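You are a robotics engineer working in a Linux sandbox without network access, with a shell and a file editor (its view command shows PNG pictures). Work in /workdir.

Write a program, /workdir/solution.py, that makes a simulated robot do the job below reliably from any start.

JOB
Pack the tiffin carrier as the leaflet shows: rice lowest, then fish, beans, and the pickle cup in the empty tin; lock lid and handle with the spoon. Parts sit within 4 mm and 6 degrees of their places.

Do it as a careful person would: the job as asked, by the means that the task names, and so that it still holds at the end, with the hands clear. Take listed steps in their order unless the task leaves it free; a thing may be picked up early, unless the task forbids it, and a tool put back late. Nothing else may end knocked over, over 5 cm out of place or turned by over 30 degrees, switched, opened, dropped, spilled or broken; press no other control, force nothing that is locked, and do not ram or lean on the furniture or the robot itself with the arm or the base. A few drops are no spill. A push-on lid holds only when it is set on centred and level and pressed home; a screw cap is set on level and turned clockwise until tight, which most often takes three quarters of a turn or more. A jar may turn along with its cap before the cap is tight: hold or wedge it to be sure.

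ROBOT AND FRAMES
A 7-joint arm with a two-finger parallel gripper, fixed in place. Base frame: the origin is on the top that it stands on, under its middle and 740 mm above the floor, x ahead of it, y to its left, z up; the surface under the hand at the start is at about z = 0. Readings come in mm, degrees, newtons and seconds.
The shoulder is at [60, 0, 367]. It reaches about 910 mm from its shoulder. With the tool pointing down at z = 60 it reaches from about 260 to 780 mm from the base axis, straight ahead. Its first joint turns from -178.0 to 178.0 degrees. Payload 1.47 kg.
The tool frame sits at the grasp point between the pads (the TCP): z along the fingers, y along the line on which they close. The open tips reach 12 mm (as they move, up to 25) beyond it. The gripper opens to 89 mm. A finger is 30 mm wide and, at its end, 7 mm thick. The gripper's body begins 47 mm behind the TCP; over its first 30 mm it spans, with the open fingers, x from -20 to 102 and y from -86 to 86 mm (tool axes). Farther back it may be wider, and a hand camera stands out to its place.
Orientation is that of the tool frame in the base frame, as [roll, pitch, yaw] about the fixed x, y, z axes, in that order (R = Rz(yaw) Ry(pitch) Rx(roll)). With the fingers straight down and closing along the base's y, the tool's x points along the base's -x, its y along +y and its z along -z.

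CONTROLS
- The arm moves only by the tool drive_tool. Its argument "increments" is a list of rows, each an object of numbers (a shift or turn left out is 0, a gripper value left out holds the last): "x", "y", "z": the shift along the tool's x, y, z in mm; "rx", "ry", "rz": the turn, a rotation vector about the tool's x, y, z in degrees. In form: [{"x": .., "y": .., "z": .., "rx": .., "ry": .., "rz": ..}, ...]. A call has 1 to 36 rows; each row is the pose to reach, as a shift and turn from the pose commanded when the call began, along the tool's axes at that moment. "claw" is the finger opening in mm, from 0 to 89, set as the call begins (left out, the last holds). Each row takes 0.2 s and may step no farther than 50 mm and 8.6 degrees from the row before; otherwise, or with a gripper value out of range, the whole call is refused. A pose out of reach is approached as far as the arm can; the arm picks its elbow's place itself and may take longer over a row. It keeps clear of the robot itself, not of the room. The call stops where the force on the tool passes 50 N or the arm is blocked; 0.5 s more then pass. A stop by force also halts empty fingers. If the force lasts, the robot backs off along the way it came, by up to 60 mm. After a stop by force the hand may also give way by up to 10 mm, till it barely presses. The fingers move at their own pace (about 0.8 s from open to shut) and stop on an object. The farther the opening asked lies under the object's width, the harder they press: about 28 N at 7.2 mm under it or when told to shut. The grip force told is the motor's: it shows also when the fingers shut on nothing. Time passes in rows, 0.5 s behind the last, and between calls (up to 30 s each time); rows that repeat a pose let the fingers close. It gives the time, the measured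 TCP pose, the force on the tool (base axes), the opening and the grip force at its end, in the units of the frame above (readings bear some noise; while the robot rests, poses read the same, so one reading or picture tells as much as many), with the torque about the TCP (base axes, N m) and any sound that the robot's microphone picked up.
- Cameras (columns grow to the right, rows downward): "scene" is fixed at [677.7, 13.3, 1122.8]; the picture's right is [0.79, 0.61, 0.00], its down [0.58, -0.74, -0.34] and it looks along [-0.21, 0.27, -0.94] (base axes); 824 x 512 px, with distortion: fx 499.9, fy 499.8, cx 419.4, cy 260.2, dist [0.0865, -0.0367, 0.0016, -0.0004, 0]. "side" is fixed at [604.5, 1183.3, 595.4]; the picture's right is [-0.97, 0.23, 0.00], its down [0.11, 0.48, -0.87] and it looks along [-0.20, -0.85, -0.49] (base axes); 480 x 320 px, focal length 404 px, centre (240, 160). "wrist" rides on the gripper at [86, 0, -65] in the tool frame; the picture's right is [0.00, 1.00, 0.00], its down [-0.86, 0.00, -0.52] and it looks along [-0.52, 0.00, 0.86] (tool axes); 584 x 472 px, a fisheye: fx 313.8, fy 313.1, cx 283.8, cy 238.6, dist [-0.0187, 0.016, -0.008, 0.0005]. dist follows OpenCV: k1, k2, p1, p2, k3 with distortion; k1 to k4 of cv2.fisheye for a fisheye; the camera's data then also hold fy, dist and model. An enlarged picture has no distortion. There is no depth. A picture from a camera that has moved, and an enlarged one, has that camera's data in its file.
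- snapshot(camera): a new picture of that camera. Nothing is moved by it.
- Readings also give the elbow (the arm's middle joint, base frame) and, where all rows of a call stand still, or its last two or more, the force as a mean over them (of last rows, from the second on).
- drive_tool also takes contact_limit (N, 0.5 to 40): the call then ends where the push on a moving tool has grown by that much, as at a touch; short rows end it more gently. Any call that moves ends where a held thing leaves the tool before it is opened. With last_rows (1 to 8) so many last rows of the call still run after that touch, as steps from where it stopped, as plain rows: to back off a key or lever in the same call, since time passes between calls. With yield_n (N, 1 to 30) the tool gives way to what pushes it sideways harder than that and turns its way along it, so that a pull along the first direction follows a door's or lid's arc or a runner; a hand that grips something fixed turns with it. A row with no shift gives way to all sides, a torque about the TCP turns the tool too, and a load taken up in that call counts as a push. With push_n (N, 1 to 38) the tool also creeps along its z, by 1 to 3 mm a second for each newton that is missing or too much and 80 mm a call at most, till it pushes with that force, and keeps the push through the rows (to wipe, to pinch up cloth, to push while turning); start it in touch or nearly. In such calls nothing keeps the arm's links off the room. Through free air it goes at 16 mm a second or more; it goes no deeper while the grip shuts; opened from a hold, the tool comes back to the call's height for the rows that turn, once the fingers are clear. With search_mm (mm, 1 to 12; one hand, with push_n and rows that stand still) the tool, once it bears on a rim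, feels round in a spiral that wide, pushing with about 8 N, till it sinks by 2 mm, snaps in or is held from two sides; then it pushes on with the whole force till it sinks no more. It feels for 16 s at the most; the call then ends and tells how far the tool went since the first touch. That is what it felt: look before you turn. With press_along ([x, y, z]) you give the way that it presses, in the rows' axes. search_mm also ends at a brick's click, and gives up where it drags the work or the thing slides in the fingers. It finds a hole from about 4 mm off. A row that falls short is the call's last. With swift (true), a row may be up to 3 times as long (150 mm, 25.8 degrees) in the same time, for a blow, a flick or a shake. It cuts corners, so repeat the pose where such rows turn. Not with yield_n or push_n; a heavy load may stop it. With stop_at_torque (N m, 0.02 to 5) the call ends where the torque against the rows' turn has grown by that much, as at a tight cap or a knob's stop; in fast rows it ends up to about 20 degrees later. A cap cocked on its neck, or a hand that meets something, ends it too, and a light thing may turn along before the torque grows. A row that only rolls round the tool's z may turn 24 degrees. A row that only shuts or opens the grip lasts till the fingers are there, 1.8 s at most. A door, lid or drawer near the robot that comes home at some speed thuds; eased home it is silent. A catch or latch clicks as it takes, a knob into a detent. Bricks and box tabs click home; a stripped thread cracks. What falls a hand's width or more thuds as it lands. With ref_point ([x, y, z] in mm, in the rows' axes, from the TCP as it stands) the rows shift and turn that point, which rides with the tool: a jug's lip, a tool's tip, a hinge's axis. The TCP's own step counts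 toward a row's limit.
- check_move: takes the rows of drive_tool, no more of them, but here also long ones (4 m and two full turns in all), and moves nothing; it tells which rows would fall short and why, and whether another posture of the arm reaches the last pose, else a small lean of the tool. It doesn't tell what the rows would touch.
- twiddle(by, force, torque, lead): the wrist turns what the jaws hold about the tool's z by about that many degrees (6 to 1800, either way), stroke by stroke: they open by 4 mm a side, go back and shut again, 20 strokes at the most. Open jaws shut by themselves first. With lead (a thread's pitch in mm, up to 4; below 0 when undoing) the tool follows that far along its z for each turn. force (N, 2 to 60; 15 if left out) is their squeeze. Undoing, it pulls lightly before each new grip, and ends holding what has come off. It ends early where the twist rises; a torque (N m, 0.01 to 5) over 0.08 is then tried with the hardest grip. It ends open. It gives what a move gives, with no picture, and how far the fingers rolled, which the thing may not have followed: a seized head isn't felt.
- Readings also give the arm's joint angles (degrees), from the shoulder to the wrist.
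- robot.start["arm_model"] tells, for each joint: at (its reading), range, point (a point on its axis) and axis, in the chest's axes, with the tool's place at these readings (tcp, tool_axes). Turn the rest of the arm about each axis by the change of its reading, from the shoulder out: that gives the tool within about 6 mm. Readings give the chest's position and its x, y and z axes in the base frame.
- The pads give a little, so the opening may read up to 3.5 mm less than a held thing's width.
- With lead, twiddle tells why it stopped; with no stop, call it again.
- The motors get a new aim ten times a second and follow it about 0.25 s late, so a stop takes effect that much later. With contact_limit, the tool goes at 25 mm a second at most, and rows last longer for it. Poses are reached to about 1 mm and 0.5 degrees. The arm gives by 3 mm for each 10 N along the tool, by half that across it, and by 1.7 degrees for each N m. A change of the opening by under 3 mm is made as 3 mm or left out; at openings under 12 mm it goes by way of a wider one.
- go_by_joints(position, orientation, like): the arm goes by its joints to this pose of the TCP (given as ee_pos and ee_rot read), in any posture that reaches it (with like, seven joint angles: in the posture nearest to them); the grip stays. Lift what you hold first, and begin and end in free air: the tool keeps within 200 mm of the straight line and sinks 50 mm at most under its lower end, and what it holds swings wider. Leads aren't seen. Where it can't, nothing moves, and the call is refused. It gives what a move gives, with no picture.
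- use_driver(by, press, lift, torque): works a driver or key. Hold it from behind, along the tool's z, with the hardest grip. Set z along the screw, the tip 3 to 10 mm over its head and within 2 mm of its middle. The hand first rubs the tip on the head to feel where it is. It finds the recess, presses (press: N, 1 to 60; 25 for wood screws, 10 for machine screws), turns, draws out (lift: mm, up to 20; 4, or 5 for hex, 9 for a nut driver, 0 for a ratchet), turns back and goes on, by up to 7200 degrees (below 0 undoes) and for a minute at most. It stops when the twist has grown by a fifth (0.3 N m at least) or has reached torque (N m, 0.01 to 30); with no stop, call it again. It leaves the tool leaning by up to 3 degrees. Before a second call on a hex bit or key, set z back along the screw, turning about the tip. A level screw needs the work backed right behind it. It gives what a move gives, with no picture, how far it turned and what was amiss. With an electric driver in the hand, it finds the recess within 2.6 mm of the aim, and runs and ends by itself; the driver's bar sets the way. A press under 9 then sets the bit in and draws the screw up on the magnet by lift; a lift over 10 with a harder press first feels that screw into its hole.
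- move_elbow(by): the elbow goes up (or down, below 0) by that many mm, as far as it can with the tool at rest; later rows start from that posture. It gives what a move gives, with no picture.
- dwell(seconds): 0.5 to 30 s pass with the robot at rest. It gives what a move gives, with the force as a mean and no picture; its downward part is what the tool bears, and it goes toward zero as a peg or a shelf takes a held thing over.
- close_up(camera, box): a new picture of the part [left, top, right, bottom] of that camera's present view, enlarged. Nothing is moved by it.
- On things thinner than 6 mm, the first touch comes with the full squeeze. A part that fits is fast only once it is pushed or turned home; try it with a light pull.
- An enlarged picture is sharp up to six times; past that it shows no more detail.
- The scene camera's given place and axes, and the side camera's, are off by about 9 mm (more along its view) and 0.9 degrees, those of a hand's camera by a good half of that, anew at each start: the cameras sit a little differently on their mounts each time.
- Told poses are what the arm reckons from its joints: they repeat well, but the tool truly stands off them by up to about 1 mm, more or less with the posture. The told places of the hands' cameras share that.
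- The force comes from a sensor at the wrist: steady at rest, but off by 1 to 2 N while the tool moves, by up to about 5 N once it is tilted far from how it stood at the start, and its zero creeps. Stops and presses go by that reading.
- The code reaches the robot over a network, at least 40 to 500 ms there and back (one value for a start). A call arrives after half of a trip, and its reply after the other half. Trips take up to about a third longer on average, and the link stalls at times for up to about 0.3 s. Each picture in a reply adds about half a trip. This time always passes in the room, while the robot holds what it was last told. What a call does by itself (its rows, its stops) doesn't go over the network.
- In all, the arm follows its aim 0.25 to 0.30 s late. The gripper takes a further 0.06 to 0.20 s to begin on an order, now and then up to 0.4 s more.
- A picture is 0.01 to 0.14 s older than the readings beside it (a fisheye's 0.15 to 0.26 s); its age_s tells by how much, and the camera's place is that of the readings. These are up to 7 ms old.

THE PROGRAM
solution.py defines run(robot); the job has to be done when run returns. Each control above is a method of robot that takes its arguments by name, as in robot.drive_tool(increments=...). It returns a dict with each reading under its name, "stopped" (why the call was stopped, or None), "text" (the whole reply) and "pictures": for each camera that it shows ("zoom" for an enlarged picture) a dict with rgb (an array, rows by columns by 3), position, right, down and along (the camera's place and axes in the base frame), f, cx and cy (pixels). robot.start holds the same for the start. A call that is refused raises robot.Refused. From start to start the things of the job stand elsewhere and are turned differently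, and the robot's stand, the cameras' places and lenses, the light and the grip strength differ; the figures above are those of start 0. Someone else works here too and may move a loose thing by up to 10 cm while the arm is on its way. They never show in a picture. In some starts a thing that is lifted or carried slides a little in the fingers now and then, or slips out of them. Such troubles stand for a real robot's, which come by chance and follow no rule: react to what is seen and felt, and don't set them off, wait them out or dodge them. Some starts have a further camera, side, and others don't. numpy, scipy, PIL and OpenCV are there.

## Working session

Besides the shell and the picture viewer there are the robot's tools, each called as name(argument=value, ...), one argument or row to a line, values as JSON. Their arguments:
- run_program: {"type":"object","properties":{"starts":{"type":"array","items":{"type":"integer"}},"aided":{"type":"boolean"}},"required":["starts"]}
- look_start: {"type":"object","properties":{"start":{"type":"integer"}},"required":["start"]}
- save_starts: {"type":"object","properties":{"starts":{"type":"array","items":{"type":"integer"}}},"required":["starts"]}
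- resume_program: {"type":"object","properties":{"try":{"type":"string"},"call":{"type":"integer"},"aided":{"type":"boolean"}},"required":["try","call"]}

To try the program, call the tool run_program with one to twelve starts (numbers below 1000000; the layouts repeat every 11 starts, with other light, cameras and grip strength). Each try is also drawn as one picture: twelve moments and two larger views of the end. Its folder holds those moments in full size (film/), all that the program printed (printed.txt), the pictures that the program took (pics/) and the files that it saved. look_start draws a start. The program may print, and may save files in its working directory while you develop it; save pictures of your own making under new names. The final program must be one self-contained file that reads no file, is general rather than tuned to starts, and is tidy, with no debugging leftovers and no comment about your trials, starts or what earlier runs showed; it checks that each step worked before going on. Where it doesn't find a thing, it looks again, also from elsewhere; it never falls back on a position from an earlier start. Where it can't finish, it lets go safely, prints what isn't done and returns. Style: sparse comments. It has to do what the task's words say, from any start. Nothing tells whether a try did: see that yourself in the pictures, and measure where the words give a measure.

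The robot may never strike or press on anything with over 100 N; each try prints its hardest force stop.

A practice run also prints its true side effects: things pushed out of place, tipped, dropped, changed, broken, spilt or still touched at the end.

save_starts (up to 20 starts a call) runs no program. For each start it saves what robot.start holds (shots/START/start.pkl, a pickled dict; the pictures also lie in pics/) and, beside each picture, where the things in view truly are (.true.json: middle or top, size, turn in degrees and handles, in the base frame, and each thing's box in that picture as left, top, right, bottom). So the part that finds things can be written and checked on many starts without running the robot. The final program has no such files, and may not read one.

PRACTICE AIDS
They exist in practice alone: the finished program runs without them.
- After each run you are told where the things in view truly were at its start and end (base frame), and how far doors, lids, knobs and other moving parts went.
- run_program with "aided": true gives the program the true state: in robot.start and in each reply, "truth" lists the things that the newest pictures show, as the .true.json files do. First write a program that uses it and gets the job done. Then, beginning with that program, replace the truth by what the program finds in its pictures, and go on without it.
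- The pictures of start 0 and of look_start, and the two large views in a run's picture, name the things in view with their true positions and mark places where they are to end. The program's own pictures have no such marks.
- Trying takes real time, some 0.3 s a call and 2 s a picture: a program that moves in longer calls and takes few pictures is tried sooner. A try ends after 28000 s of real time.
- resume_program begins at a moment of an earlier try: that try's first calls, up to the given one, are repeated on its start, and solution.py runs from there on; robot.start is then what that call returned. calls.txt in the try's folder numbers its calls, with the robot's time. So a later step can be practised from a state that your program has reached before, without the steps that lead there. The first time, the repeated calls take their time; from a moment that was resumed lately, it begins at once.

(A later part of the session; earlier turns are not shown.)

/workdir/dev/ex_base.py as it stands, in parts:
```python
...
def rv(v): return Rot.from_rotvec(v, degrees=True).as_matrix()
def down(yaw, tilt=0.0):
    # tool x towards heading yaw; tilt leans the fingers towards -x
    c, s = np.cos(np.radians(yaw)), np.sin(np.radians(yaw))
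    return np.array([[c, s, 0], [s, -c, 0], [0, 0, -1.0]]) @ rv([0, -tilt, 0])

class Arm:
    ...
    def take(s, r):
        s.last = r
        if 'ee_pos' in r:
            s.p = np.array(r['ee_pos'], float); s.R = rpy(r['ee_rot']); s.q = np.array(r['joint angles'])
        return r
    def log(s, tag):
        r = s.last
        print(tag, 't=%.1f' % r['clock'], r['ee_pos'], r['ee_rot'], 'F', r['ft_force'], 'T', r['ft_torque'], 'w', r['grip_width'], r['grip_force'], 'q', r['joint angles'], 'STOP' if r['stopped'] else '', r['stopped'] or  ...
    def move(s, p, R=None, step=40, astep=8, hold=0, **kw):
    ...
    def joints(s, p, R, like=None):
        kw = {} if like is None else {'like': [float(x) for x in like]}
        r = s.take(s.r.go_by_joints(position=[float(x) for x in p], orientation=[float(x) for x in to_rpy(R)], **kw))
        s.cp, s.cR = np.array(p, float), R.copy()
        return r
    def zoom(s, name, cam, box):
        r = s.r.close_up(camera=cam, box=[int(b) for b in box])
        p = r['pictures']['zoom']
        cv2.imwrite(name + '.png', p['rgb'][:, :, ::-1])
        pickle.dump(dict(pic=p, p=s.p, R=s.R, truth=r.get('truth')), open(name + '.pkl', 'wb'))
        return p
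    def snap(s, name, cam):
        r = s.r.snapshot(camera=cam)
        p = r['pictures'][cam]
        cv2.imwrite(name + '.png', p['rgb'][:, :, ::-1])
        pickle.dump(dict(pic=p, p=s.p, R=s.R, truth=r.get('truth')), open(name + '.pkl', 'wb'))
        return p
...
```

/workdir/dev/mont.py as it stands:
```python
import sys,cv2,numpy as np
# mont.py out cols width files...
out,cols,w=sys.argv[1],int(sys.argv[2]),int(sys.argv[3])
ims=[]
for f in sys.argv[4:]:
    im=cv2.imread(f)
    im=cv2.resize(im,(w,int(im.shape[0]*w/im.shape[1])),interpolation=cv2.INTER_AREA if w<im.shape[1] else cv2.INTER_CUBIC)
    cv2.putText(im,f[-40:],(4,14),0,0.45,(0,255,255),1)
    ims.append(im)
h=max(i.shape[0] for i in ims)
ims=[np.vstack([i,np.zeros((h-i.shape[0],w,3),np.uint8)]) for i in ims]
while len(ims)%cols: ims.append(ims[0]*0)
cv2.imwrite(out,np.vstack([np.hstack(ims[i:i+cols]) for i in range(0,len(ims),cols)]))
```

```bash
cd /workdir/runs/006_start10; grep -E "^(grip |lift|hover|touch|open|j |\{)" printed.txt | cut -c1-215
```

```text
j t=4.7 [449.8, -90.0, 349.4] [179.8, 0.1, 0.0] F [0.0, 0.0, 0.0] T [0.0, 0.02, 0.0] w 88.9 0.0 q [-12.7, -14.1, -0.1, 127.9, -0.3, 66.2, -12.8]   []
touch t=14.3 [539.2, -67.1, 54.0] [179.9, 0.1, 22.2] F [-0.1, 0.0, 0.3] T [-0.02, -0.01, 0.0] w 25.7 0.1 q [-8.9, 32.6, 0.9, 124.3, -1.7, 23.2, -28.8]   []
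grip rice tin t=16.3 [539.1, -67.1, 54.1] [179.9, 0.1, 22.2] F [0.1, 0.1, 0.1] T [0.01, -0.1, 0.0] w 5.5 22.1 q [-8.9, 32.6, 0.9, 124.3, -1.6, 23.1, -28.9]   []
lift t=18.4 [538.8, -67.0, 89.9] [-180.0, 0.1, 22.2] F [0.0, -0.1, -2.6] T [-0.09, -0.03, 0.0] w 5.5 22.5 q [-9.2, 27.0, 1.2, 125.3, -1.4, 27.8, -29.1]   []
{'rice tin': ([521.0, -23.0, 58.0], -157.0, 0, [35.0, 81.0])}
hover t=26.1 [415.4, 183.6, 280.4] [-179.9, -0.1, 105.0] F [0.0, 0.0, -2.3] T [0.03, -0.1, 0.01] w 5.5 22.1 q [10.6, -10.3, 16.2, 135.7, 3.6, 54.4, -80.6]   []
{'carrier frame': ([369.0, 171.0, 106.0], -75.0, 0, [0.0, 212.0]), 'rice tin': ([370.0, 172.0, 248.0], -75.0, 0, [225.0, 271.0])}
touch t=31.6 [415.3, 183.2, 189.8] [-179.9, -0.1, 105.0] F [0.0, 0.0, -2.2] T [0.03, -0.1, 0.01] w 5.5 22.4 q [10.5, 0.2, 16.7, 142.1, 0.0, 37.8, -77.8]   []
touch t=39.0 [415.3, 183.3, 63.5] [-179.8, -0.1, 105.0] F [0.0, 0.0, -1.7] T [0.02, -0.02, 0.0] w 5.5 22.4 q [14.6, 22.3, 10.3, 142.3, -13.7, 16.3, -67.7] STOP stopped in row 34: the force on the tool changed by as 
{'carrier frame': ([369.0, 171.0, 106.0], -75.0, 0, [0.0, 212.0]), 'rice tin': ([370.0, 171.0, 27.0], -74.0, 0, [4.0, 49.0])}
open t=41.1 [415.3, 183.3, 63.5] [-179.8, -0.1, 105.0] F [0.2, 0.0, 0.1] T [0.01, 0.05, 0.0] w 17.9 0.0 q [14.6, 22.3, 10.3, 142.3, -13.7, 16.3, -67.7]   []
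{'carrier frame': ([369.0, 171.0, 106.0], -75.0, 0, [0.0, 212.0]), 'rice tin': ([370.0, 171.0, 27.0], -74.0, 0, [4.0, 49.0])}
touch t=54.7 [538.3, 413.9, 53.6] [179.8, 0.0, 85.2] F [0.2, -0.1, 0.1] T [0.01, 0.03, 0.0] w 26.1 0.1 q [29.0, 54.9, 15.4, 83.4, -18.5, 44.1, -33.7]   []
grip chilli fish tin t=56.7 [538.3, 413.9, 53.7] [179.8, 0.0, 85.2] F [0.3, 0.0, 0.0] T [0.1, 0.01, 0.0] w 5.5 22.5 q [29.0, 54.8, 15.4, 83.4, -18.4, 44.2, -33.8]   []
lift t=58.8 [538.6, 413.9, 89.8] [179.6, 0.0, 85.2] F [0.3, -0.1, -2.2] T [0.01, -0.03, -0.01] w 5.5 22.0 q [28.4, 50.6, 16.3, 84.5, -17.7, 47.1, -34.1]   []
{'chilli fish tin': ([492.0, 418.0, 58.0], -95.0, 1, [35.0, 81.0])}
hover t=66.0 [414.1, 183.7, 280.0] [179.7, 0.2, 105.1] F [0.1, 0.1, -2.1] T [0.02, -0.07, 0.0] w 5.5 22.0 q [8.3, -10.9, 18.6, 136.2, 4.0, 54.0, -80.8]   []
{'carrier frame': ([369.0, 171.0, 106.0], -75.0, 0, [0.0, 212.0]), 'chilli fish tin': ([369.0, 171.0, 248.0], -75.0, 1, [225.0, 272.0])}
touch t=71.5 [415.0, 184.0, 189.3] [179.8, 0.2, 105.1] F [0.1, 0.0, -2.0] T [0.03, -0.07, 0.0] w 5.5 22.0 q [8.2, 0.0, 19.3, 142.4, -0.4, 37.4, -77.3]   []
touch t=77.2 [414.7, 183.7, 98.1] [179.9, 0.2, 105.1] F [0.0, -0.1, -1.6] T [0.03, 0.0, 0.01] w 5.5 22.5 q [10.4, 15.8, 15.3, 143.5, -11.8, 21.5, -69.0] STOP stopped in row 26: the force on the tool changed by as mu
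{'carrier frame': ([369.0, 171.0, 106.0], -75.0, 0, [0.0, 212.0]), 'chilli fish tin': ([369.0, 171.0, 67.0], -75.0, 0, [44.0, 89.0])}
open t=79.1 [414.8, 183.8, 98.1] [179.8, 0.2, 105.1] F [0.2, 0.1, 0.1] T [-0.02, 0.04, 0.0] w 17.9 0.2 q [10.4, 15.8, 15.3, 143.5, -11.9, 21.5, -68.9]   []
{'carrier frame': ([369.0, 171.0, 106.0], -75.0, 0, [0.0, 212.0]), 'chilli fish tin': ([370.0, 171.0, 67.0], -75.0, 0, [44.0, 89.0])}
touch t=92.7 [244.9, 18.1, 53.4] [180.0, -0.2, 90.0] F [0.2, 0.1, 0.1] T [-0.02, 0.04, 0.0] w 26.1 0.1 q [79.0, -40.7, -110.4, 172.5, -101.5, 38.5, -22.4]   []
grip bean tin t=94.7 [244.9, 18.1, 53.3] [180.0, -0.2, 90.0] F [0.2, -0.3, 0.2] T [0.05, 0.05, -0.02] w 5.5 22.2 q [79.0, -40.7, -110.5, 172.5, -101.6, 38.5, -22.4]   []
lift t=96.8 [245.1, 18.2, 89.4] [-179.8, -0.2, 90.0] F [0.2, 0.0, -2.0] T [0.0, 0.12, 0.0] w 5.5 22.9 q [59.0, -38.0, -86.7, 177.5, -83.1, 38.2, -35.3]   []
{'bean tin': ([292.0, 19.0, 58.0], 91.0, 0, [36.0, 81.0])}
hover t=103.3 [322.2, 158.4, 279.6] [179.9, 0.0, 104.8] F [0.2, 0.0, -1.7] T [-0.01, 0.13, 0.0] w 5.5 22.3 q [80.8, -42.3, -45.3, 150.8, -31.9, 65.4, -46.4]   []
{'carrier frame': ([369.0, 171.0, 106.0], -75.0, 0, [0.0, 212.0]), 'bean tin': ([368.0, 171.0, 249.0], 106.0, 0, [226.0, 272.0])}
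touch t=108.8 [322.8, 158.1, 189.6] [179.8, 0.0, 104.8] F [0.6, 0.2, -1.8] T [-0.01, 0.14, -0.01] w 5.5 22.0 q [84.3, -29.9, -57.6, 158.4, -36.8, 44.8, -46.5]   []
touch t=112.5 [322.9, 158.3, 137.1] [179.9, 0.0, 104.8] F [0.3, 0.0, -1.7] T [-0.02, 0.13, 0.01] w 5.5 22.4 q [95.4, -16.1, -71.3, 160.6, -33.4, 28.6, -50.0] STOP stopped in row 15: the force on the tool changed by 
{'carrier frame': ([369.0, 171.0, 106.0], -75.0, 0, [0.0, 212.0]), 'bean tin': ([369.0, 171.0, 107.0], 106.0, 0, [84.0, 130.0])}
open t=114.4 [323.1, 158.3, 137.3] [179.8, 0.0, 104.8] F [0.2, 0.1, 0.1] T [0.0, 0.05, -0.01] w 17.9 0.1 q [95.4, -16.1, -71.3, 160.6, -33.3, 28.6, -50.0]   []
{'carrier frame': ([369.0, 171.0, 106.0], -75.0, 0, [0.0, 212.0]), 'bean tin': ([368.0, 171.0, 107.0], 106.0, 0, [84.0, 129.0])}
touch t=128.1 [297.0, 359.7, 54.7] [-179.8, -0.1, 94.1] F [0.2, 0.1, 0.5] T [-0.02, 0.05, 0.01] w 26.1 0.0 q [87.3, 30.6, -26.2, 133.8, 36.8, 22.4, -64.5]   []
grip empty tin t=130.1 [297.0, 359.6, 54.8] [-179.8, -0.1, 94.1] F [0.3, 0.0, 0.4] T [0.01, 0.02, -0.01] w 5.5 21.7 q [87.3, 30.6, -26.3, 133.8, 36.8, 22.4, -64.5]   []
lift t=132.2 [296.6, 359.5, 90.6] [-179.7, -0.1, 94.1] F [0.2, 0.0, -0.9] T [0.0, 0.09, 0.0] w 5.5 22.3 q [91.4, 24.6, -31.8, 135.5, 30.1, 26.5, -59.5]   []
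{'empty tin': ([344.0, 363.0, 58.0], 95.0, 0, [35.0, 81.0])}
hover t=138.5 [322.0, 159.0, 280.7] [179.9, 0.0, 105.2] F [0.1, -0.1, -0.6] T [0.0, 0.07, 0.0] w 5.5 22.4 q [82.1, -43.2, -46.3, 150.6, -32.8, 66.2, -45.8]   []
{'carrier frame': ([369.0, 171.0, 106.0], -75.0, 0, [0.0, 212.0]), 'empty tin': ([368.0, 172.0, 248.0], 106.0, 0, [226.0, 271.0])}
touch t=144.1 [322.8, 158.7, 190.4] [179.8, 0.0, 105.1] F [0.5, 0.2, -0.5] T [-0.01, 0.06, -0.02] w 5.5 22.6 q [85.8, -30.9, -59.0, 158.1, -38.0, 45.6, -45.7]   []
touch t=145.8 [322.8, 159.3, 178.7] [179.8, -0.1, 105.2] F [0.2, -0.2, 0.7] T [0.01, 0.07, -0.01] w 5.5 22.2 q [87.0, -28.2, -61.1, 158.8, -38.0, 42.2, -46.2] STOP stopped in row 5: the force on the tool changed by 
{'carrier frame': ([369.0, 171.0, 106.0], -75.0, 0, [0.0, 212.0]), 'empty tin': ([368.0, 172.0, 147.0], 106.0, 0, [124.0, 169.0])}
open t=147.7 [322.8, 159.3, 178.7] [179.8, -0.1, 105.2] F [0.2, 0.1, 0.4] T [-0.01, 0.04, 0.0] w 17.9 0.0 q [87.0, -28.2, -61.1, 158.8, -38.0, 42.2, -46.2]   []
{'carrier frame': ([369.0, 171.0, 106.0], -75.0, 0, [0.0, 212.0]), 'empty tin': ([368.0, 172.0, 147.0], 106.0, 0, [124.0, 169.0])}
touch t=164.2 [548.0, -145.5, 35.6] [179.8, 0.3, -16.6] F [0.1, -0.1, 0.4] T [0.02, 0.03, 0.0] w 66.3 0.0 q [125.3, -48.3, -142.3, 113.7, -50.9, 36.4, 34.0]   []
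grip pickle cup t=167.0 [548.0, -145.4, 35.6] [179.8, 0.3, -16.6] F [0.1, 0.0, 0.8] T [0.0, 0.04, 0.01] w 48.0 17.4 q [125.3, -48.3, -142.3, 113.7, -50.9, 36.4, 34.0]   []
lift t=169.2 [548.1, -144.9, 78.9] [179.8, 0.3, -16.6] F [0.2, 0.0, -0.4] T [0.0, 0.04, 0.0] w 48.0 18.3 q [122.2, -42.6, -137.8, 115.9, -45.7, 39.7, 30.9]   []
{'pickle cup': ([548.0, -145.0, 58.0], 93.0, 0, [43.0, 73.0])}
touch t=182.1 [369.3, 170.3, 164.7] [-180.0, 0.1, 59.8] F [0.0, 0.3, 0.9] T [0.02, 0.02, 0.0] w 48.0 17.5 q [138.9, 11.8, -107.4, 151.8, 20.5, 33.5, -46.0] STOP stopped in row 26: the force on the tool changed by as
{'carrier frame': ([369.0, 171.0, 106.0], -75.0, 0, [0.0, 212.0]), 'pickle cup': ([369.0, 170.0, 144.0], 169.0, 0, [129.0, 159.0])}
open t=184.2 [369.3, 170.2, 164.7] [-180.0, 0.1, 59.8] F [0.2, -0.2, 0.4] T [0.03, 0.05, -0.01] w 56.2 0.1 q [138.8, 11.8, -107.4, 151.8, 20.5, 33.5, -46.0]   []
{'carrier frame': ([369.0, 171.0, 106.0], -75.0, 0, [0.0, 212.0]), 'pickle cup': ([369.0, 170.0, 144.0], 169.0, 0, [129.0, 159.0])}
touch t=197.4 [268.4, -167.3, 39.2] [-179.9, 0.1, 22.6] F [0.3, 0.1, 0.4] T [-0.02, 0.05, 0.0] w 40.2 0.1 q [119.9, -18.9, -174.0, 160.3, -66.1, 2.2, -10.8]   []
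grip carrier lid t=199.6 [268.4, -167.2, 39.1] [-179.9, 0.1, 22.6] F [0.2, 0.1, 0.5] T [-0.01, 0.04, 0.0] w 17.6 23.3 q [120.0, -19.0, -174.0, 160.3, -66.2, 2.2, -10.8]   []
lift t=201.8 [268.7, -167.3, 79.7] [-179.9, 0.1, 22.6] F [0.3, 0.0, -0.5] T [0.0, 0.06, 0.0] w 17.6 22.8 q [91.1, -5.8, -137.5, 167.9, -26.7, 8.9, -42.6]   []
{'carrier lid': ([268.0, -167.0, 53.0], 92.0, 0, [41.0, 66.0])}
touch t=213.4 [369.2, 171.7, 202.8] [-180.0, 0.1, 15.2] F [-0.2, -0.3, 1.1] T [-0.03, 0.03, -0.02] w 17.6 22.7 q [119.0, 87.7, -104.5, 143.1, 76.9, 96.8, -40.5] STOP stopped in row 18: the force on the tool changed 
{'carrier frame': ([369.0, 171.0, 106.0], -75.0, 0, [0.0, 212.0]), 'carrier lid': ([369.0, 172.0, 177.0], 81.0, 0, [164.0, 189.0])}
open t=215.5 [368.4, 171.5, 202.7] [-180.0, 0.1, 15.2] F [0.4, 0.0, 0.7] T [0.01, 0.07, 0.0] w 35.1 0.2 q [119.1, 87.7, -104.5, 143.3, 76.8, 96.8, -40.5]   []
{'carrier frame': ([369.0, 171.0, 106.0], -75.0, 0, [0.0, 212.0]), 'carrier lid': ([369.0, 172.0, 177.0], 81.0, 0, [164.0, 189.0])}
touch t=229.8 [481.8, 570.1, 66.0] [179.9, -0.1, -9.9] F [0.3, 0.0, 0.3] T [0.01, 0.05, 0.0] w 39.4 0.1 q [76.0, 94.7, -88.7, 41.4, 92.0, 85.6, 44.3]   []
grip carrying handle t=231.8 [482.0, 569.9, 66.1] [179.9, -0.1, -9.9] F [0.4, -0.4, 0.5] T [0.01, 0.05, 0.01] w 16.8 22.7 q [76.0, 94.7, -88.7, 41.4, 92.0, 85.6, 44.3]   []
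lift t=234.0 [482.0, 570.2, 110.1] [179.9, -0.1, -9.9] F [0.4, -0.1, -0.5] T [0.03, 0.07, -0.01] w 16.8 23.1 q [77.1, 91.1, -90.4, 43.5, 90.9, 89.4, 43.5]   []
{'carrying handle': ([482.0, 570.0, 74.0], -10.0, 0, [44.0, 104.0])}
touch t=246.5 [368.2, 170.8, 243.2] [179.7, 0.0, 104.9] F [0.5, 0.1, 1.0] T [0.01, 0.01, 0.02] w 16.8 23.0 q [119.3, 83.0, -110.5, 141.4, 69.7, 96.8, -129.5] STOP stopped in row 16: the force on the tool changed by 
{'carrier frame': ([369.0, 171.0, 106.0], -75.0, 0, [0.0, 212.0]), 'carrying handle': ([368.0, 170.0, 207.0], 105.0, 0, [177.0, 238.0])}
open t=248.6 [368.2, 170.9, 243.2] [179.7, 0.0, 104.9] F [0.1, 0.0, 0.4] T [0.01, 0.03, 0.0] w 35.5 0.0 q [119.3, 83.0, -110.5, 141.3, 69.7, 96.8, -129.5]   []
{'carrier frame': ([369.0, 171.0, 106.0], -75.0, 0, [0.0, 212.0]), 'carrying handle': ([368.0, 170.0, 207.0], 105.0, 0, [177.0, 238.0])}
touch t=259.6 [525.5, 312.5, 72.5] [179.8, 13.9, 93.9] F [0.1, -0.1, -0.1] T [0.01, 0.03, 0.0] w 49.5 0.0 q [91.5, 92.0, -83.7, 91.6, 78.2, 82.8, -92.6] STOP stopped in row 5: the arm was blocked (upper arm on somet
grip locking spoon t=261.8 [525.5, 312.4, 72.5] [179.8, 13.9, 93.9] F [0.0, 0.0, 0.1] T [0.01, 0.01, 0.0] w 0.0 17.2 q [91.6, 92.0, -83.7, 91.6, 78.3, 82.8, -92.5]   []
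lift t=263.2 [523.6, 307.5, 74.6] [179.8, 13.9, 93.8] F [0.2, 0.0, 0.1] T [0.01, 0.04, -0.01] w 0.0 17.1 q [92.2, 91.7, -83.7, 93.0, 78.2, 82.6, -93.3]   []
{'locking spoon': ([529.0, 232.0, 19.0], 94.0, 0, [15.0, 23.0])}
```

View /workdir/runs/006_start10/film.png

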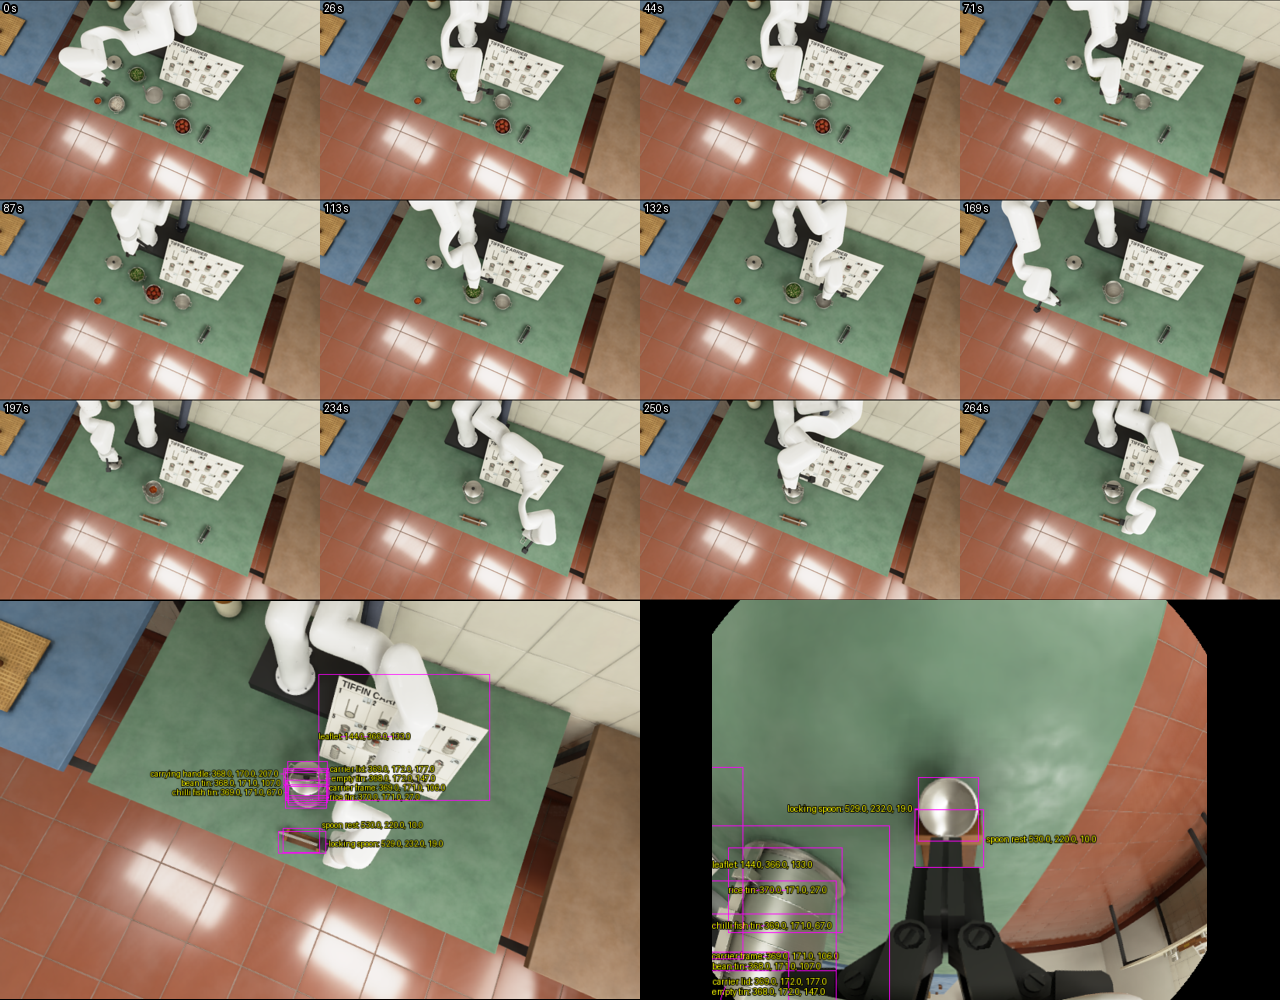

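```bash
cd /workdir/runs/006_start10; grep -E "out of reach|stopped in" printed.txt | grep -v "^touch" | cut -c1-200; python3 ../../dev/mont.py ../../pics/a.png 3 584 t0_1.png t0_3.png t0_5.png t0_7.png t3_3.png c_3.png l_1.png h_1.png h_3.png;  python3 ../../dev/mont.py ../../pics/b.png 3 584 t0_0.png t0_4.png t0_6.png t1_6.png t2_6.png c_6.png l_6.png h_6.png h_8.png
```

```text
stopped in row 34: the force on the tool changed by as much as was asked; the commanded pose now lies on the row's line, as far along as the tool got
stopped in row 26: the force on the tool changed by as much as was asked; the commanded pose now lies on the row's line, as far along as the tool got
stopped in row 15: the force on the tool changed by as much as was asked; the commanded pose now lies on the row's line, as far along as the tool got
stopped in row 5: the force on the tool changed by as much as was asked; the commanded pose now lies on the row's line, as far along as the tool got
stopped in row 26: the force on the tool changed by as much as was asked; the commanded pose now lies on the row's line, as far along as the tool got
out of reach, approached as far as the arm can: row 1 (row 1: the arm would meet the robot's body; short by 29.0 mm and 6.0 degrees)
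stopped in row 18: the force on the tool changed by as much as was asked; the commanded pose now lies on the row's line, as far along as the tool got
stopped in row 16: the force on the tool changed by as much as was asked; the commanded pose now lies on the row's line, as far along as the tool got
stopped in row 5: the arm was blocked (upper arm on something outside); the commanded pose is now the measured one
```

View /workdir/pics/a.png

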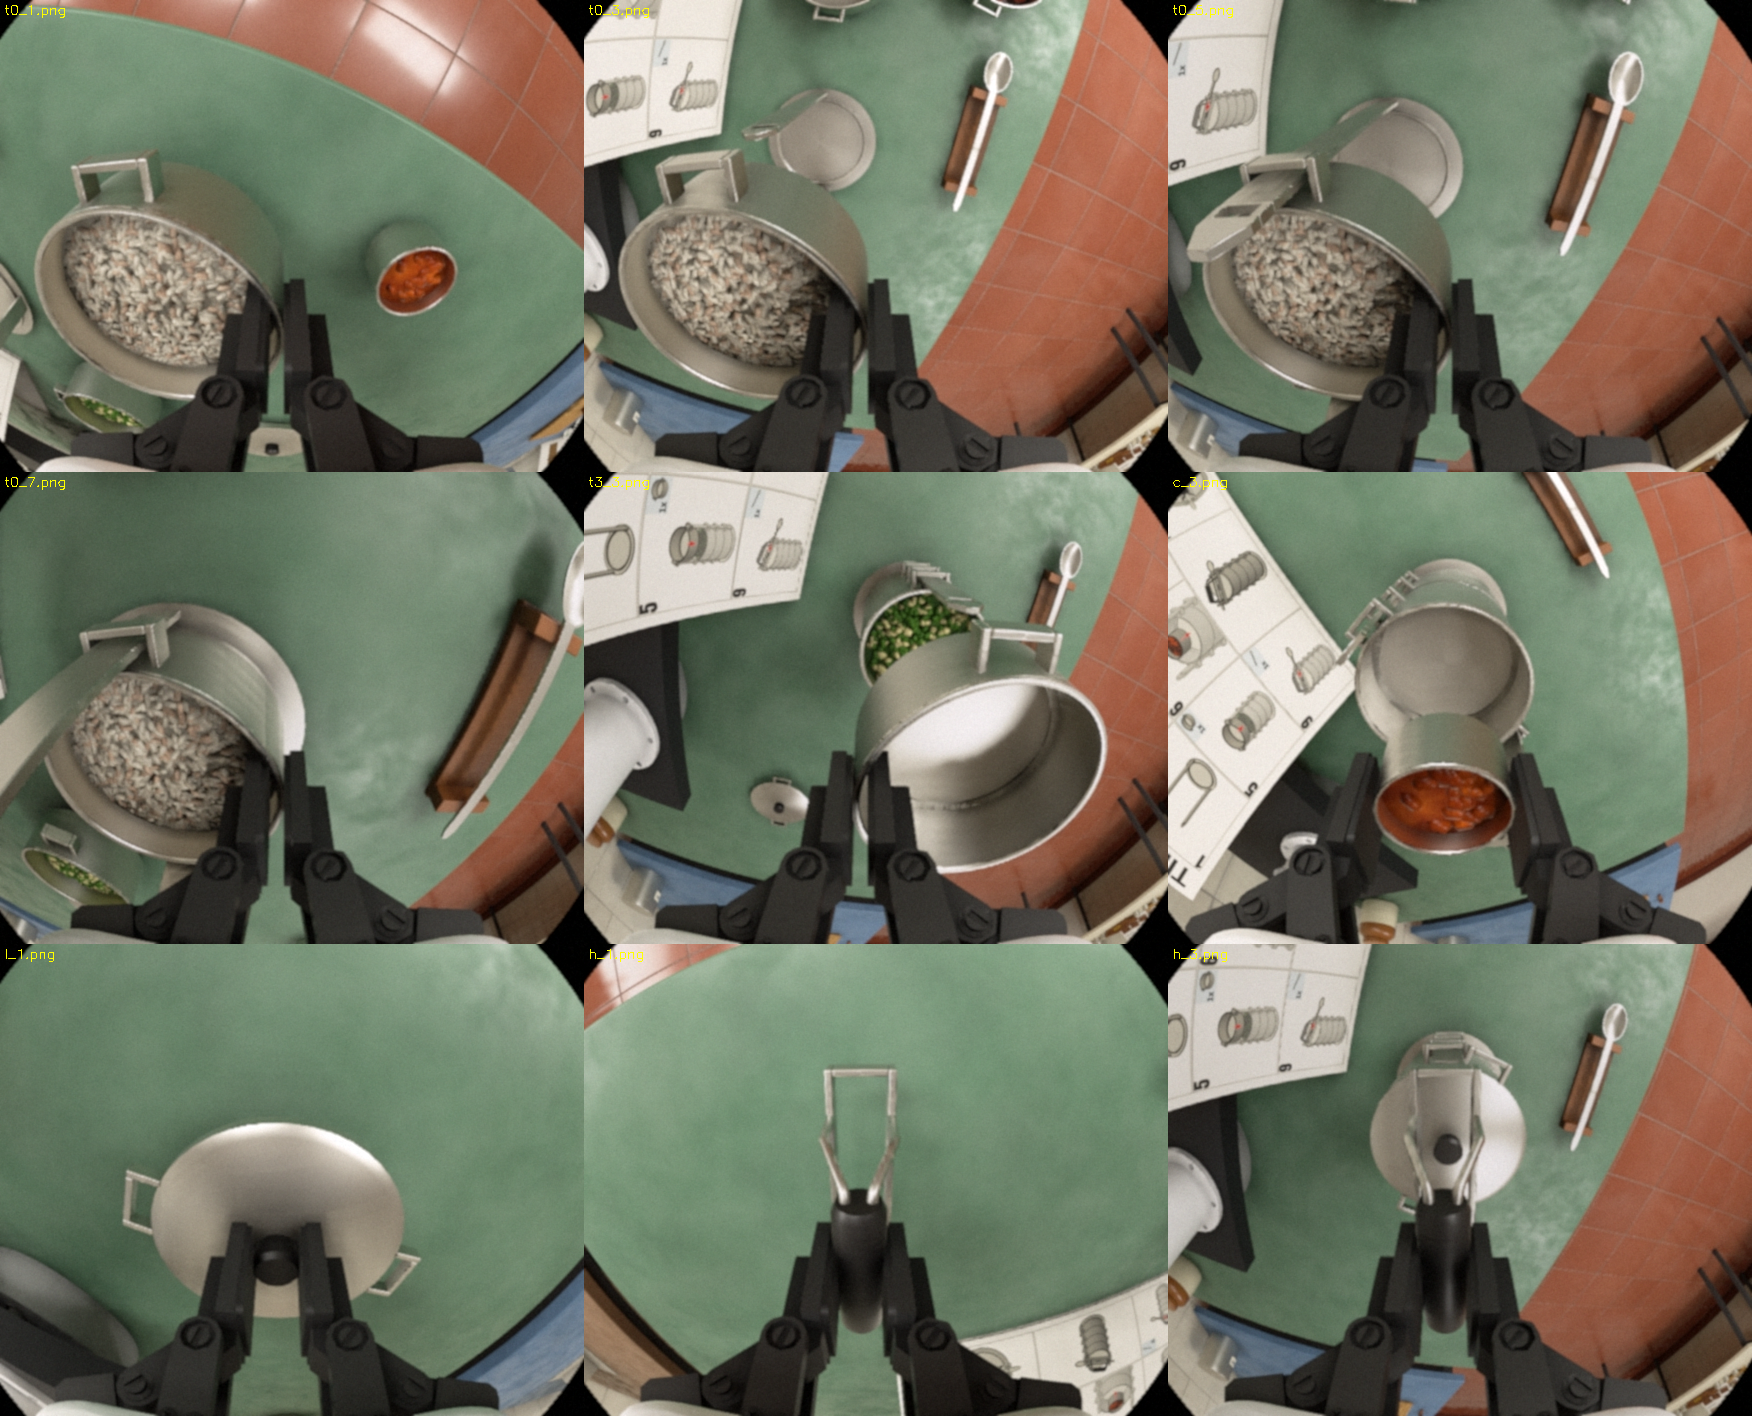

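View /workdir/pics/b.png

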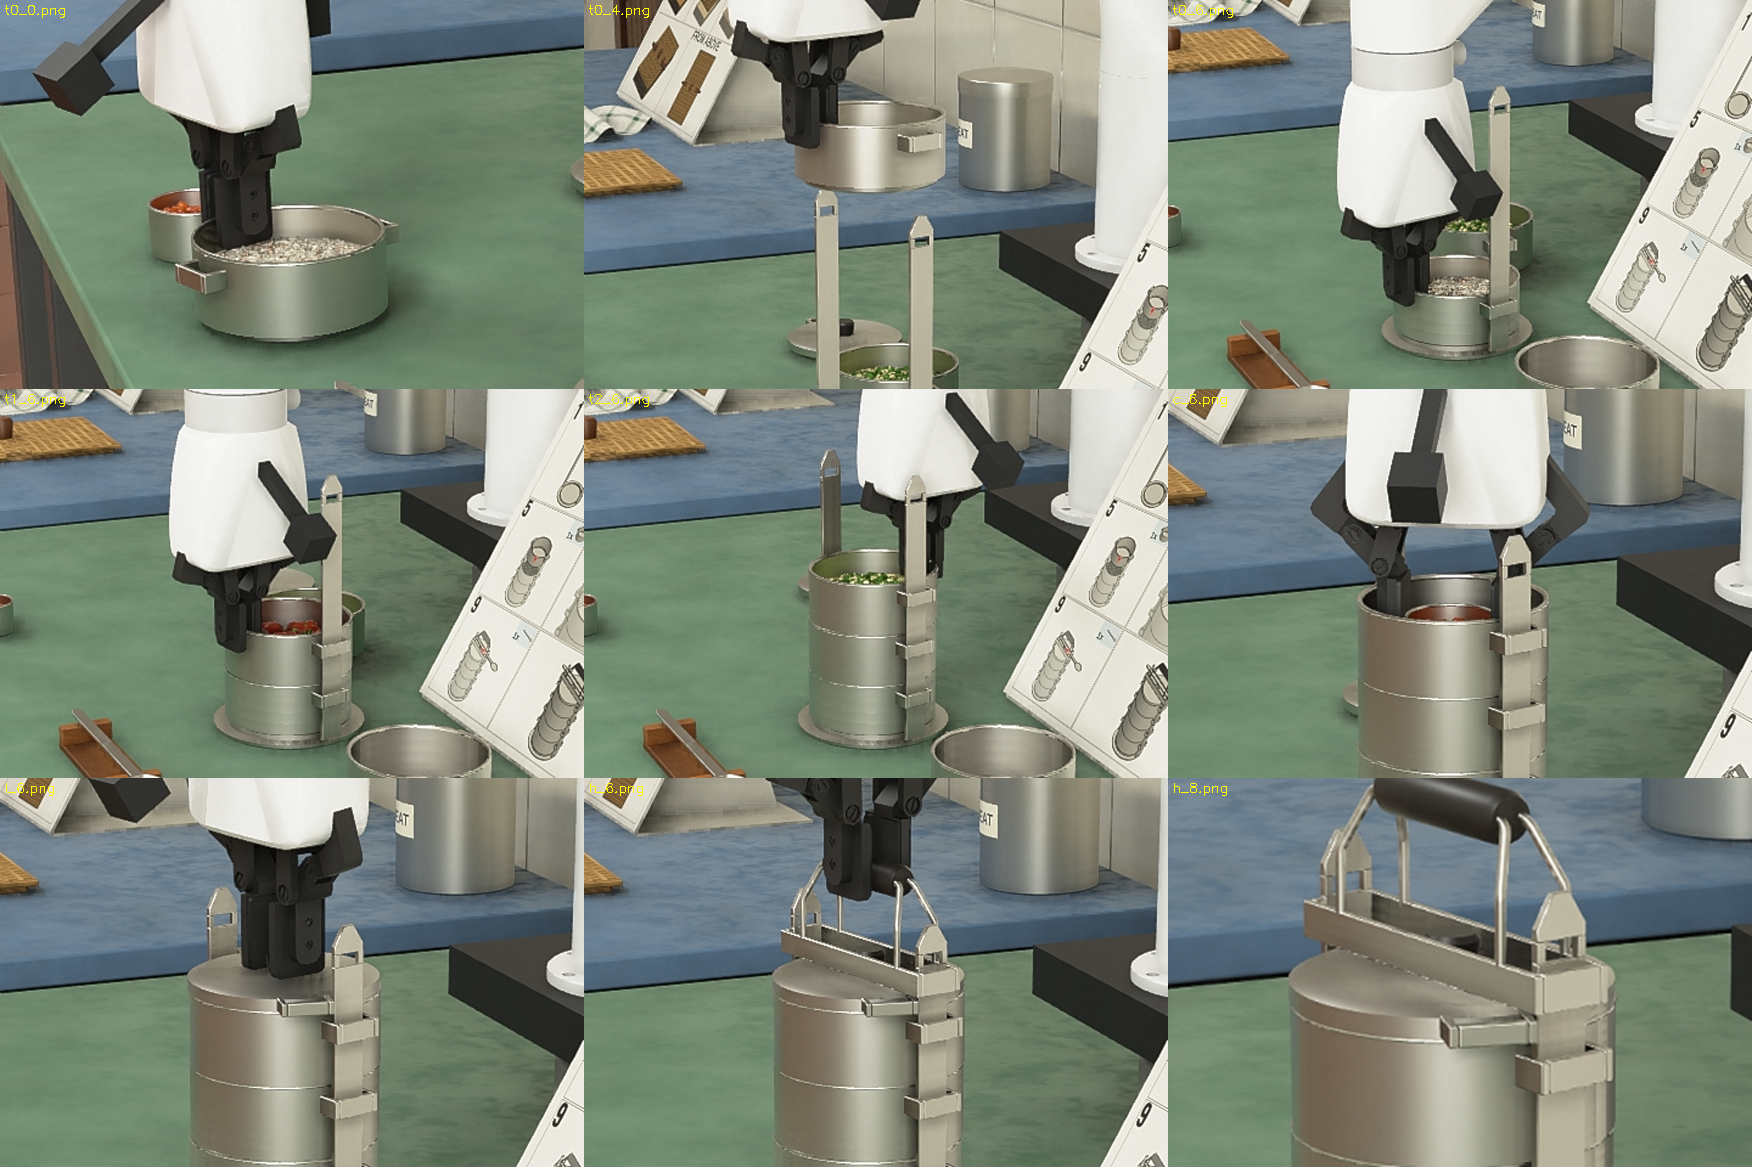

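```bash
cd /workdir/dev; cat > ex4.py <<'EOF'
def uvec(y): return np.array([np.cos(np.radians(y)), np.sin(np.radians(y)), 0])
Z = np.array([0, 0, 1.])
def run(robot):
    a = Arm(robot)
    S = robot.start
    a.move([430, 105, 400], down(180))
    def box(P, half):
        cp = a.p + a.R @ np.array([86, 0, -65]); d = P - cp
        x, y, z = d @ a.R @ np.array([0, 1, 0]), d @ a.R @ np.array([-.856, 0, -.518]), d @ a.R @ np.array([-.518, 0, .856])
        r = np.hypot(x, y); th = np.arctan2(r, z)
        u, v = 284 + 313 * th * x / max(r, 1e-6), 238 + 313 * th * y / max(r, 1e-6)
        h = half / np.linalg.norm(d) * 313
        return [max(0, u - h), max(0, v - h), min(583, u + h), min(471, v + h)]
    def view(name, target, yaw, tilt, dist, half, off=0):
        R = down(yaw, tilt)
        look = R @ rv([0, -off, 0]) @ np.array([-0.518, 0, 0.856])
        p = np.array(target, float) - look * dist - R @ np.array([86, 0, -65])
        a.move([a.p[0], a.p[1], 270])
        try:
            j1 = np.degrees(np.arctan2(p[1], p[0] - 60))
            a.joints([p[0], p[1], max(250, p[2])], R, like=[j1, 0, 0, 110, 0, 70, (j1 - yaw + 180) % 360 - 180])
        except Exception as e:
            print(name, e); return
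        a.move(p, R, hold=3); a.log(name)
        a.zoom(name, 'wrist', box(np.array(target, float), half))
    T = {t['name']: t for t in S['truth']}
    L = np.array(T['leaflet']['centre']) * [1, 1, 0]; u, w = uvec(42), uvec(132)
    view('leaf0', L + 125 * u - 70 * w + 50 * Z, -48, 10, 260, 75)
    view('leaf1', L + 0 * u - 70 * w + 50 * Z, -48, 10, 260, 75)
    view('leaf2', L + 130 * Z, -48, 10, 480, 260)
    c = np.array(T['carrying handle']['centre'])
    view('han0', c, 279, -20, 220, 75)
    view('han1', c, 9, -10, 220, 75)
    view('han2', c, 215, 15, 240, 75, 15)
    view('han3', c, 330, 10, 240, 75, 15)
    a.move([a.p[0], a.p[1], 300])
    a.joints([400, -100, 400], down(-16), like=[-16, -10, 0, 120, 0, 70, 0]); a.log('j')
    a.joints([380, -100, 400], down(-16, 40), like=[-16, -10, 0, 120, 0, 30, 0]); a.log('j')
    a.snap('back0', 'wrist'); a.snap('back0s', 'side')
    t=time.time()
    print(robot.check_move(increments=[dict(x=50), dict(x=600), dict(x=0, rz=100)]))
    a.move([400, -100, 400], down(100)); a.log('turn')
    r = a.take(robot.move_elbow(by=200)); a.log('elbow'); print(r['text'])
    r = a.take(robot.move_elbow(by=-100)); a.log('elbow'); print(r['text'])
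    r = a.take(robot.move_elbow(by=300)); a.log('elbow'); print(r['text'])
    for p in ([300, -100, 300], [260, -100, 200], [230, -120, 130], [300, -100, 300], [500, 100, 300], [300, -200, 300]):
        a.move(p); a.log('m')
    r = a.take(robot.move_elbow(by=300)); a.log('elbow')
EOF
cat ex_base.py ex4.py > ../solution.py
```

```text
(no output)
```

run_program(
  starts=[3],
  aided=true,
)

```text
start 3: the program ran to its end; ended at 89 s after 46 calls; force stops 0; side effects: none; picture: runs/007_start3/film.png
truly, at the start (base frame, mm): carrier frame middle [432.0, 105.0, 106.0], turned 41.0 degrees; rice tin middle [385.0, -80.0, 23.0], turned -101.0 degrees; chilli fish tin middle [703.0, 281.0, 23.0], turned -151.0 degrees; bean tin middle [236.0, 54.0, 23.0], turned 48.0 degrees; empty tin middle [512.0, 220.0, 23.0], turned -40.0 degrees; pickle cup middle [349.0, -281.0, 15.0], turned 140.0 degrees; carrier lid middle [181.0, -150.0, 13.0], turned 91.0 degrees; carrying handle middle [553.0, 407.0, 30.0], turned -81.0 degrees; locking spoon middle [617.0, 8.0, 19.0], turned 43.0 degrees; leaflet middle [315.0, 430.0, 133.0], turned 42.0 degrees
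truly, at the end (base frame, mm): carrier frame middle [432.0, 105.0, 106.0], turned 41.0 degrees; rice tin middle [385.0, -80.0, 23.0], turned -101.0 degrees; chilli fish tin middle [703.0, 281.0, 23.0], turned -151.0 degrees; bean tin middle [236.0, 54.0, 23.0], turned 48.0 degrees; empty tin middle [512.0, 220.0, 23.0], turned -40.0 degrees; pickle cup middle [349.0, -281.0, 15.0], turned 140.0 degrees; carrier lid middle [181.0, -150.0, 13.0], turned 91.0 degrees; carrying handle middle [553.0, 407.0, 30.0], turned -81.0 degrees; locking spoon middle [617.0, 8.0, 19.0], turned 43.0 degrees
e: [-0.3, -0.3, 0.2]
ft_torque: [0.04, -0.05, 0.0]
grip_width: 88.8
grip_force: 0.1
joint angles: [-4.2, -24.9, -10.0, 128.7, -4.2, 75.7, -112.1]
elbow: [-17.1, -3.1, 654.9]
out of reach, approached as far as the arm can: row 1
chest position: [-0.1, 0.1, 367.2]
chest axes: [[1.0, 0.0, 0.0], [0.0, 1.0, 0.0], [0.0, 0.0, 1.0]]
elbow t=72.5 [400.1, -99.8, 399.2] [179.9, 0.1, 99.9] F [-0.1, -0.2, 0.1] T [0.02, -0.02, 0.0] w 88.8 0.0 q [-97.9, -56.2, 52.7, 125.0, 41.7, 95.3, -156.9]   []
clock: 72.5
ee_pos: [400.1, -99.8, 399.2]
ee_rot: [179.9, 0.1, 99.9]
ft_force: [-0.1, -0.2, 0.1]
ft_torque: [0.02, -0.02, 0.0]
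grip_width: 88.8
grip_force: 0.0
joint angles: [-97.9, -56.2, 52.7, 125.0, 41.7, 95.3, -156.9]
elbow: [132.0, 218.0, 556.1]
chest position: [-0.1, 0.1, 367.2]
chest axes: [[1.0, 0.0, 0.0], [0.0, 1.0, 0.0], [0.0, 0.0, 1.0]]
elbow t=74.5 [399.6, -100.5, 399.4] [179.9, 0.0, 99.8] F [-0.2, 0.2, 0.3] T [-0.03, -0.02, 0.01] w 88.8 0.0 q [-36.6, -25.6, 16.5, 128.6, 7.3, 76.1, -123.3]   []
clock: 74.5
ee_pos: [399.6, -100.5, 399.4]
ee_rot: [179.9, 0.0, 99.8]
ft_force: [-0.2, 0.2, 0.3]
ft_torque: [-0.03, -0.02, 0.01]
grip_width: 88.8
grip_force: 0.0
joint angles: [-36.6, -25.6, 16.5, 128.6, 7.3, 76.1, -123.3]
elbow: [4.0, 60.0, 653.0]
out of reach, approached as far as the arm can: row 1
chest position: [-0.1, 0.1, 367.2]
chest axes: [[1.0, 0.0, 0.0], [0.0, 1.0, 0.0], [0.0, 0.0, 1.0]]
m t=76.4 [299.9, -100.0, 299.8] [179.7, 0.0, 99.9] F [0.0, 0.1, 0.3] T [-0.01, 0.02, 0.0] w 88.8 0.0 q [-25.1, -43.0, 2.1, 157.4, 1.7, 65.4, -124.1]   []
m t=77.8 [259.6, -99.4, 199.9] [179.8, 0.0, 99.9] F [-0.4, 0.1, 0.3] T [0.0, -0.06, 0.01] w 88.8 0.0 q [-24.8, -42.8, -2.3, 174.7, -1.9, 47.9, -125.1]   []
m t=79.1 [230.6, -119.5, 129.6] [179.9, -0.2, 99.8] F [0.0, -0.1, 0.1] T [0.01, -0.01, 0.0] w 88.8 0.0 q [-29.1, -26.9, -10.6, 181.1, -10.5, 25.8, -128.9]   []
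m t=80.9 [299.9, -99.2, 300.4] [179.8, 0.1, 99.9] F [-0.3, -0.2, 0.3] T [0.03, -0.04, 0.01] w 88.8 0.1 q [-19.4, -43.1, -2.8, 157.3, -2.1, 65.5, -120.4]   []
m t=84.2 [499.7, 99.7, 299.5] [-179.9, 0.0, 99.9] F [0.0, -0.1, 0.3] T [0.02, 0.01, 0.0] w 88.8 0.1 q [-6.2, -1.9, 18.9, 123.7, 0.7, 58.2, -87.7]   []
m t=87.8 [300.4, -199.3, 300.1] [-179.9, 0.1, 100.0] F [0.1, 0.0, 0.0] T [0.0, 0.02, 0.0] w 88.8 0.2 q [-27.5, -30.4, -11.1, 149.1, -6.6, 61.0, -133.9]   []
elbow t=89.0 [300.4, -199.3, 300.1] [-179.9, 0.1, 99.9] F [0.1, -0.1, 0.1] T [0.02, 0.02, 0.0] w 88.8 0.1 q [-27.5, -30.4, -11.1, 149.1, -6.6, 61.0, -133.9]   []
```

```bash
cd /workdir/runs/007_start3; head -24 printed.txt | cut -c1-700; python3 ../../dev/mont.py ../../pics/a.png 3 584 leaf0.png leaf1.png leaf2.png han0.png han1.png han2.png han3.png back0.png back0s.png
```

```text
leaf0 t=11.5 [505.4, 405.6, 197.1] [179.9, 10.1, -47.9] F [0.0, 0.0, 0.2] T [-0.01, 0.02, 0.0] w 88.8 0.0 q [40.6, 33.7, -1.8, 92.3, 13.5, 55.3, 79.1]   []
leaf1 t=16.8 [412.1, 321.9, 196.3] [-179.9, 10.2, -48.1] F [-0.2, -0.2, 0.2] T [0.02, -0.03, -0.01] w 88.8 0.0 q [49.8, 12.7, -11.2, 124.7, 18.1, 44.7, 73.8]   []
leaf2 t=21.7 [462.4, 266.2, 442.4] [179.9, 10.0, -48.1] F [-0.2, 0.0, -0.1] T [-0.01, -0.01, 0.0] w 88.8 0.0 q [43.1, 2.6, -14.8, 95.1, 10.4, 85.0, 75.2]   []
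han0 t=28.7 [550.0, 422.5, 155.0] [180.0, -19.9, -80.8] F [0.2, 0.3, 0.3] T [-0.03, 0.0, 0.0] w 88.8 0.0 q [55.5, 59.6, -17.9, 56.4, -0.8, 77.1, 125.7]   []
han1 t=37.0 [559.1, 407.7, 156.3] [-179.9, -9.8, 8.9] F [-0.2, -0.1, 0.3] T [0.0, -0.03, 0.01] w 88.8 0.1 q [40.6, 39.4, -0.1, 92.4, -7.7, 40.0, 37.1]   []
han2 t=46.2 [462.2, 343.3, 104.8] [-180.0, 15.1, -145.1] F [0.1, 0.0, 0.1] T [0.0, 0.01, -0.01] w 88.8 0.2 q [21.1, 28.8, 16.2, 126.5, -36.2, 12.9, -146.0]   []
han3 t=56.2 [642.1, 355.5, 114.3] [-179.9, 10.0, -29.9] F [-0.2, 0.0, 0.1] T [0.0, -0.02, -0.01] w 88.8 0.2 q [27.7, 64.1, 2.1, 52.4, 7.2, 68.8, 55.7]   []
TEXT clock: 58.6
ee_pos: [640.1, 354.3, 287.0]
ee_rot: [-179.9, 9.9, -29.9]
ft_force: [-0.1, -0.1, 0.3]
ft_torque: [0.0, -0.01, 0.0]
grip_width: 88.8
grip_force: 0.0
joint angles: [27.5, 68.7, 5.3, 15.6, 3.8, 100.7, 60.1]
elbow: [316.8, 139.1, 425.0]
out of reach, approached as far as the arm can: row 5 (row 5: the arm is stretched; short by 13.0 mm and 0.0 degrees)
joints allow a turn about the tool's z of: [110.0, -240.0]
chest position: [-0.1, 0.1, 367.2]
chest axes: [[1.0, 0.0, 0.0], [0.0, 1.0, 0.0], [0.0, 0.0, 1.0]]
j t=61.8 [399.6, -100.2, 399.7] [-179.7, -0.1, -16.0] F [-0.2, -0.1, 0.2] T [0.02, -0.02, 0.0] w 88.8 0.1 q [-15.1, -24.4, -1.2, 128.7, -0.3, 75.6, -0.1]   []
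j t=63.6 [379.9, -100.4, 400.1] [-179.7, 39.9, -15.8] F [-0.3, -0.2, -0.2] T [0.02, 0.02, -0.02] w 88.8 0.1 q [-15.3, 6.3, -1.9, 98.8, -0.4, 114.8, -1.4]   []
{'stopped': None, 'text': 'would fall short: row 2, 3 (row 2: the arm is stretched; short by 331.0 mm and 0.0 degrees; another posture of the arm reaches the last pose)', 'would fall short': 'row 2, 3 (row 2: the arm is stretched; short by 331.0 mm and 0.0 degrees; another posture of the arm reaches the last pose)', 'truth': [{'name': 'carrier frame', 'centre': [432.0, 105.0, 106.0], 'size': [120.0, 120.0, 212.0], 'yaw': 41.0, 'tilt': 0, 'foot_top_z': [0.0, 212.0]}, {'name': 'rice tin', 'centre': [385.0, -80.0, 23.0], 'size': [123.0, 100.0, 45.0], 'yaw': -101.0, 'tilt': 0, 'foot_top_z': [0.0, 45.0]}, {'name': 'chilli fish tin', 'centre': [703.0, 281.0, 23.0], 'size': [123.0, 100.0, 45.0], 'y
turn t=68.9 [400.2, -99.7, 399.0] [179.8, 0.0, 100.0] F [-0.5, -0.1, 0.6] T [0.02, -0.09, 0.01] w 88.8 0.0 q [-4.2, -24.9, -10.0, 128.7, -4.2, 75.6, -112.3]   []
```

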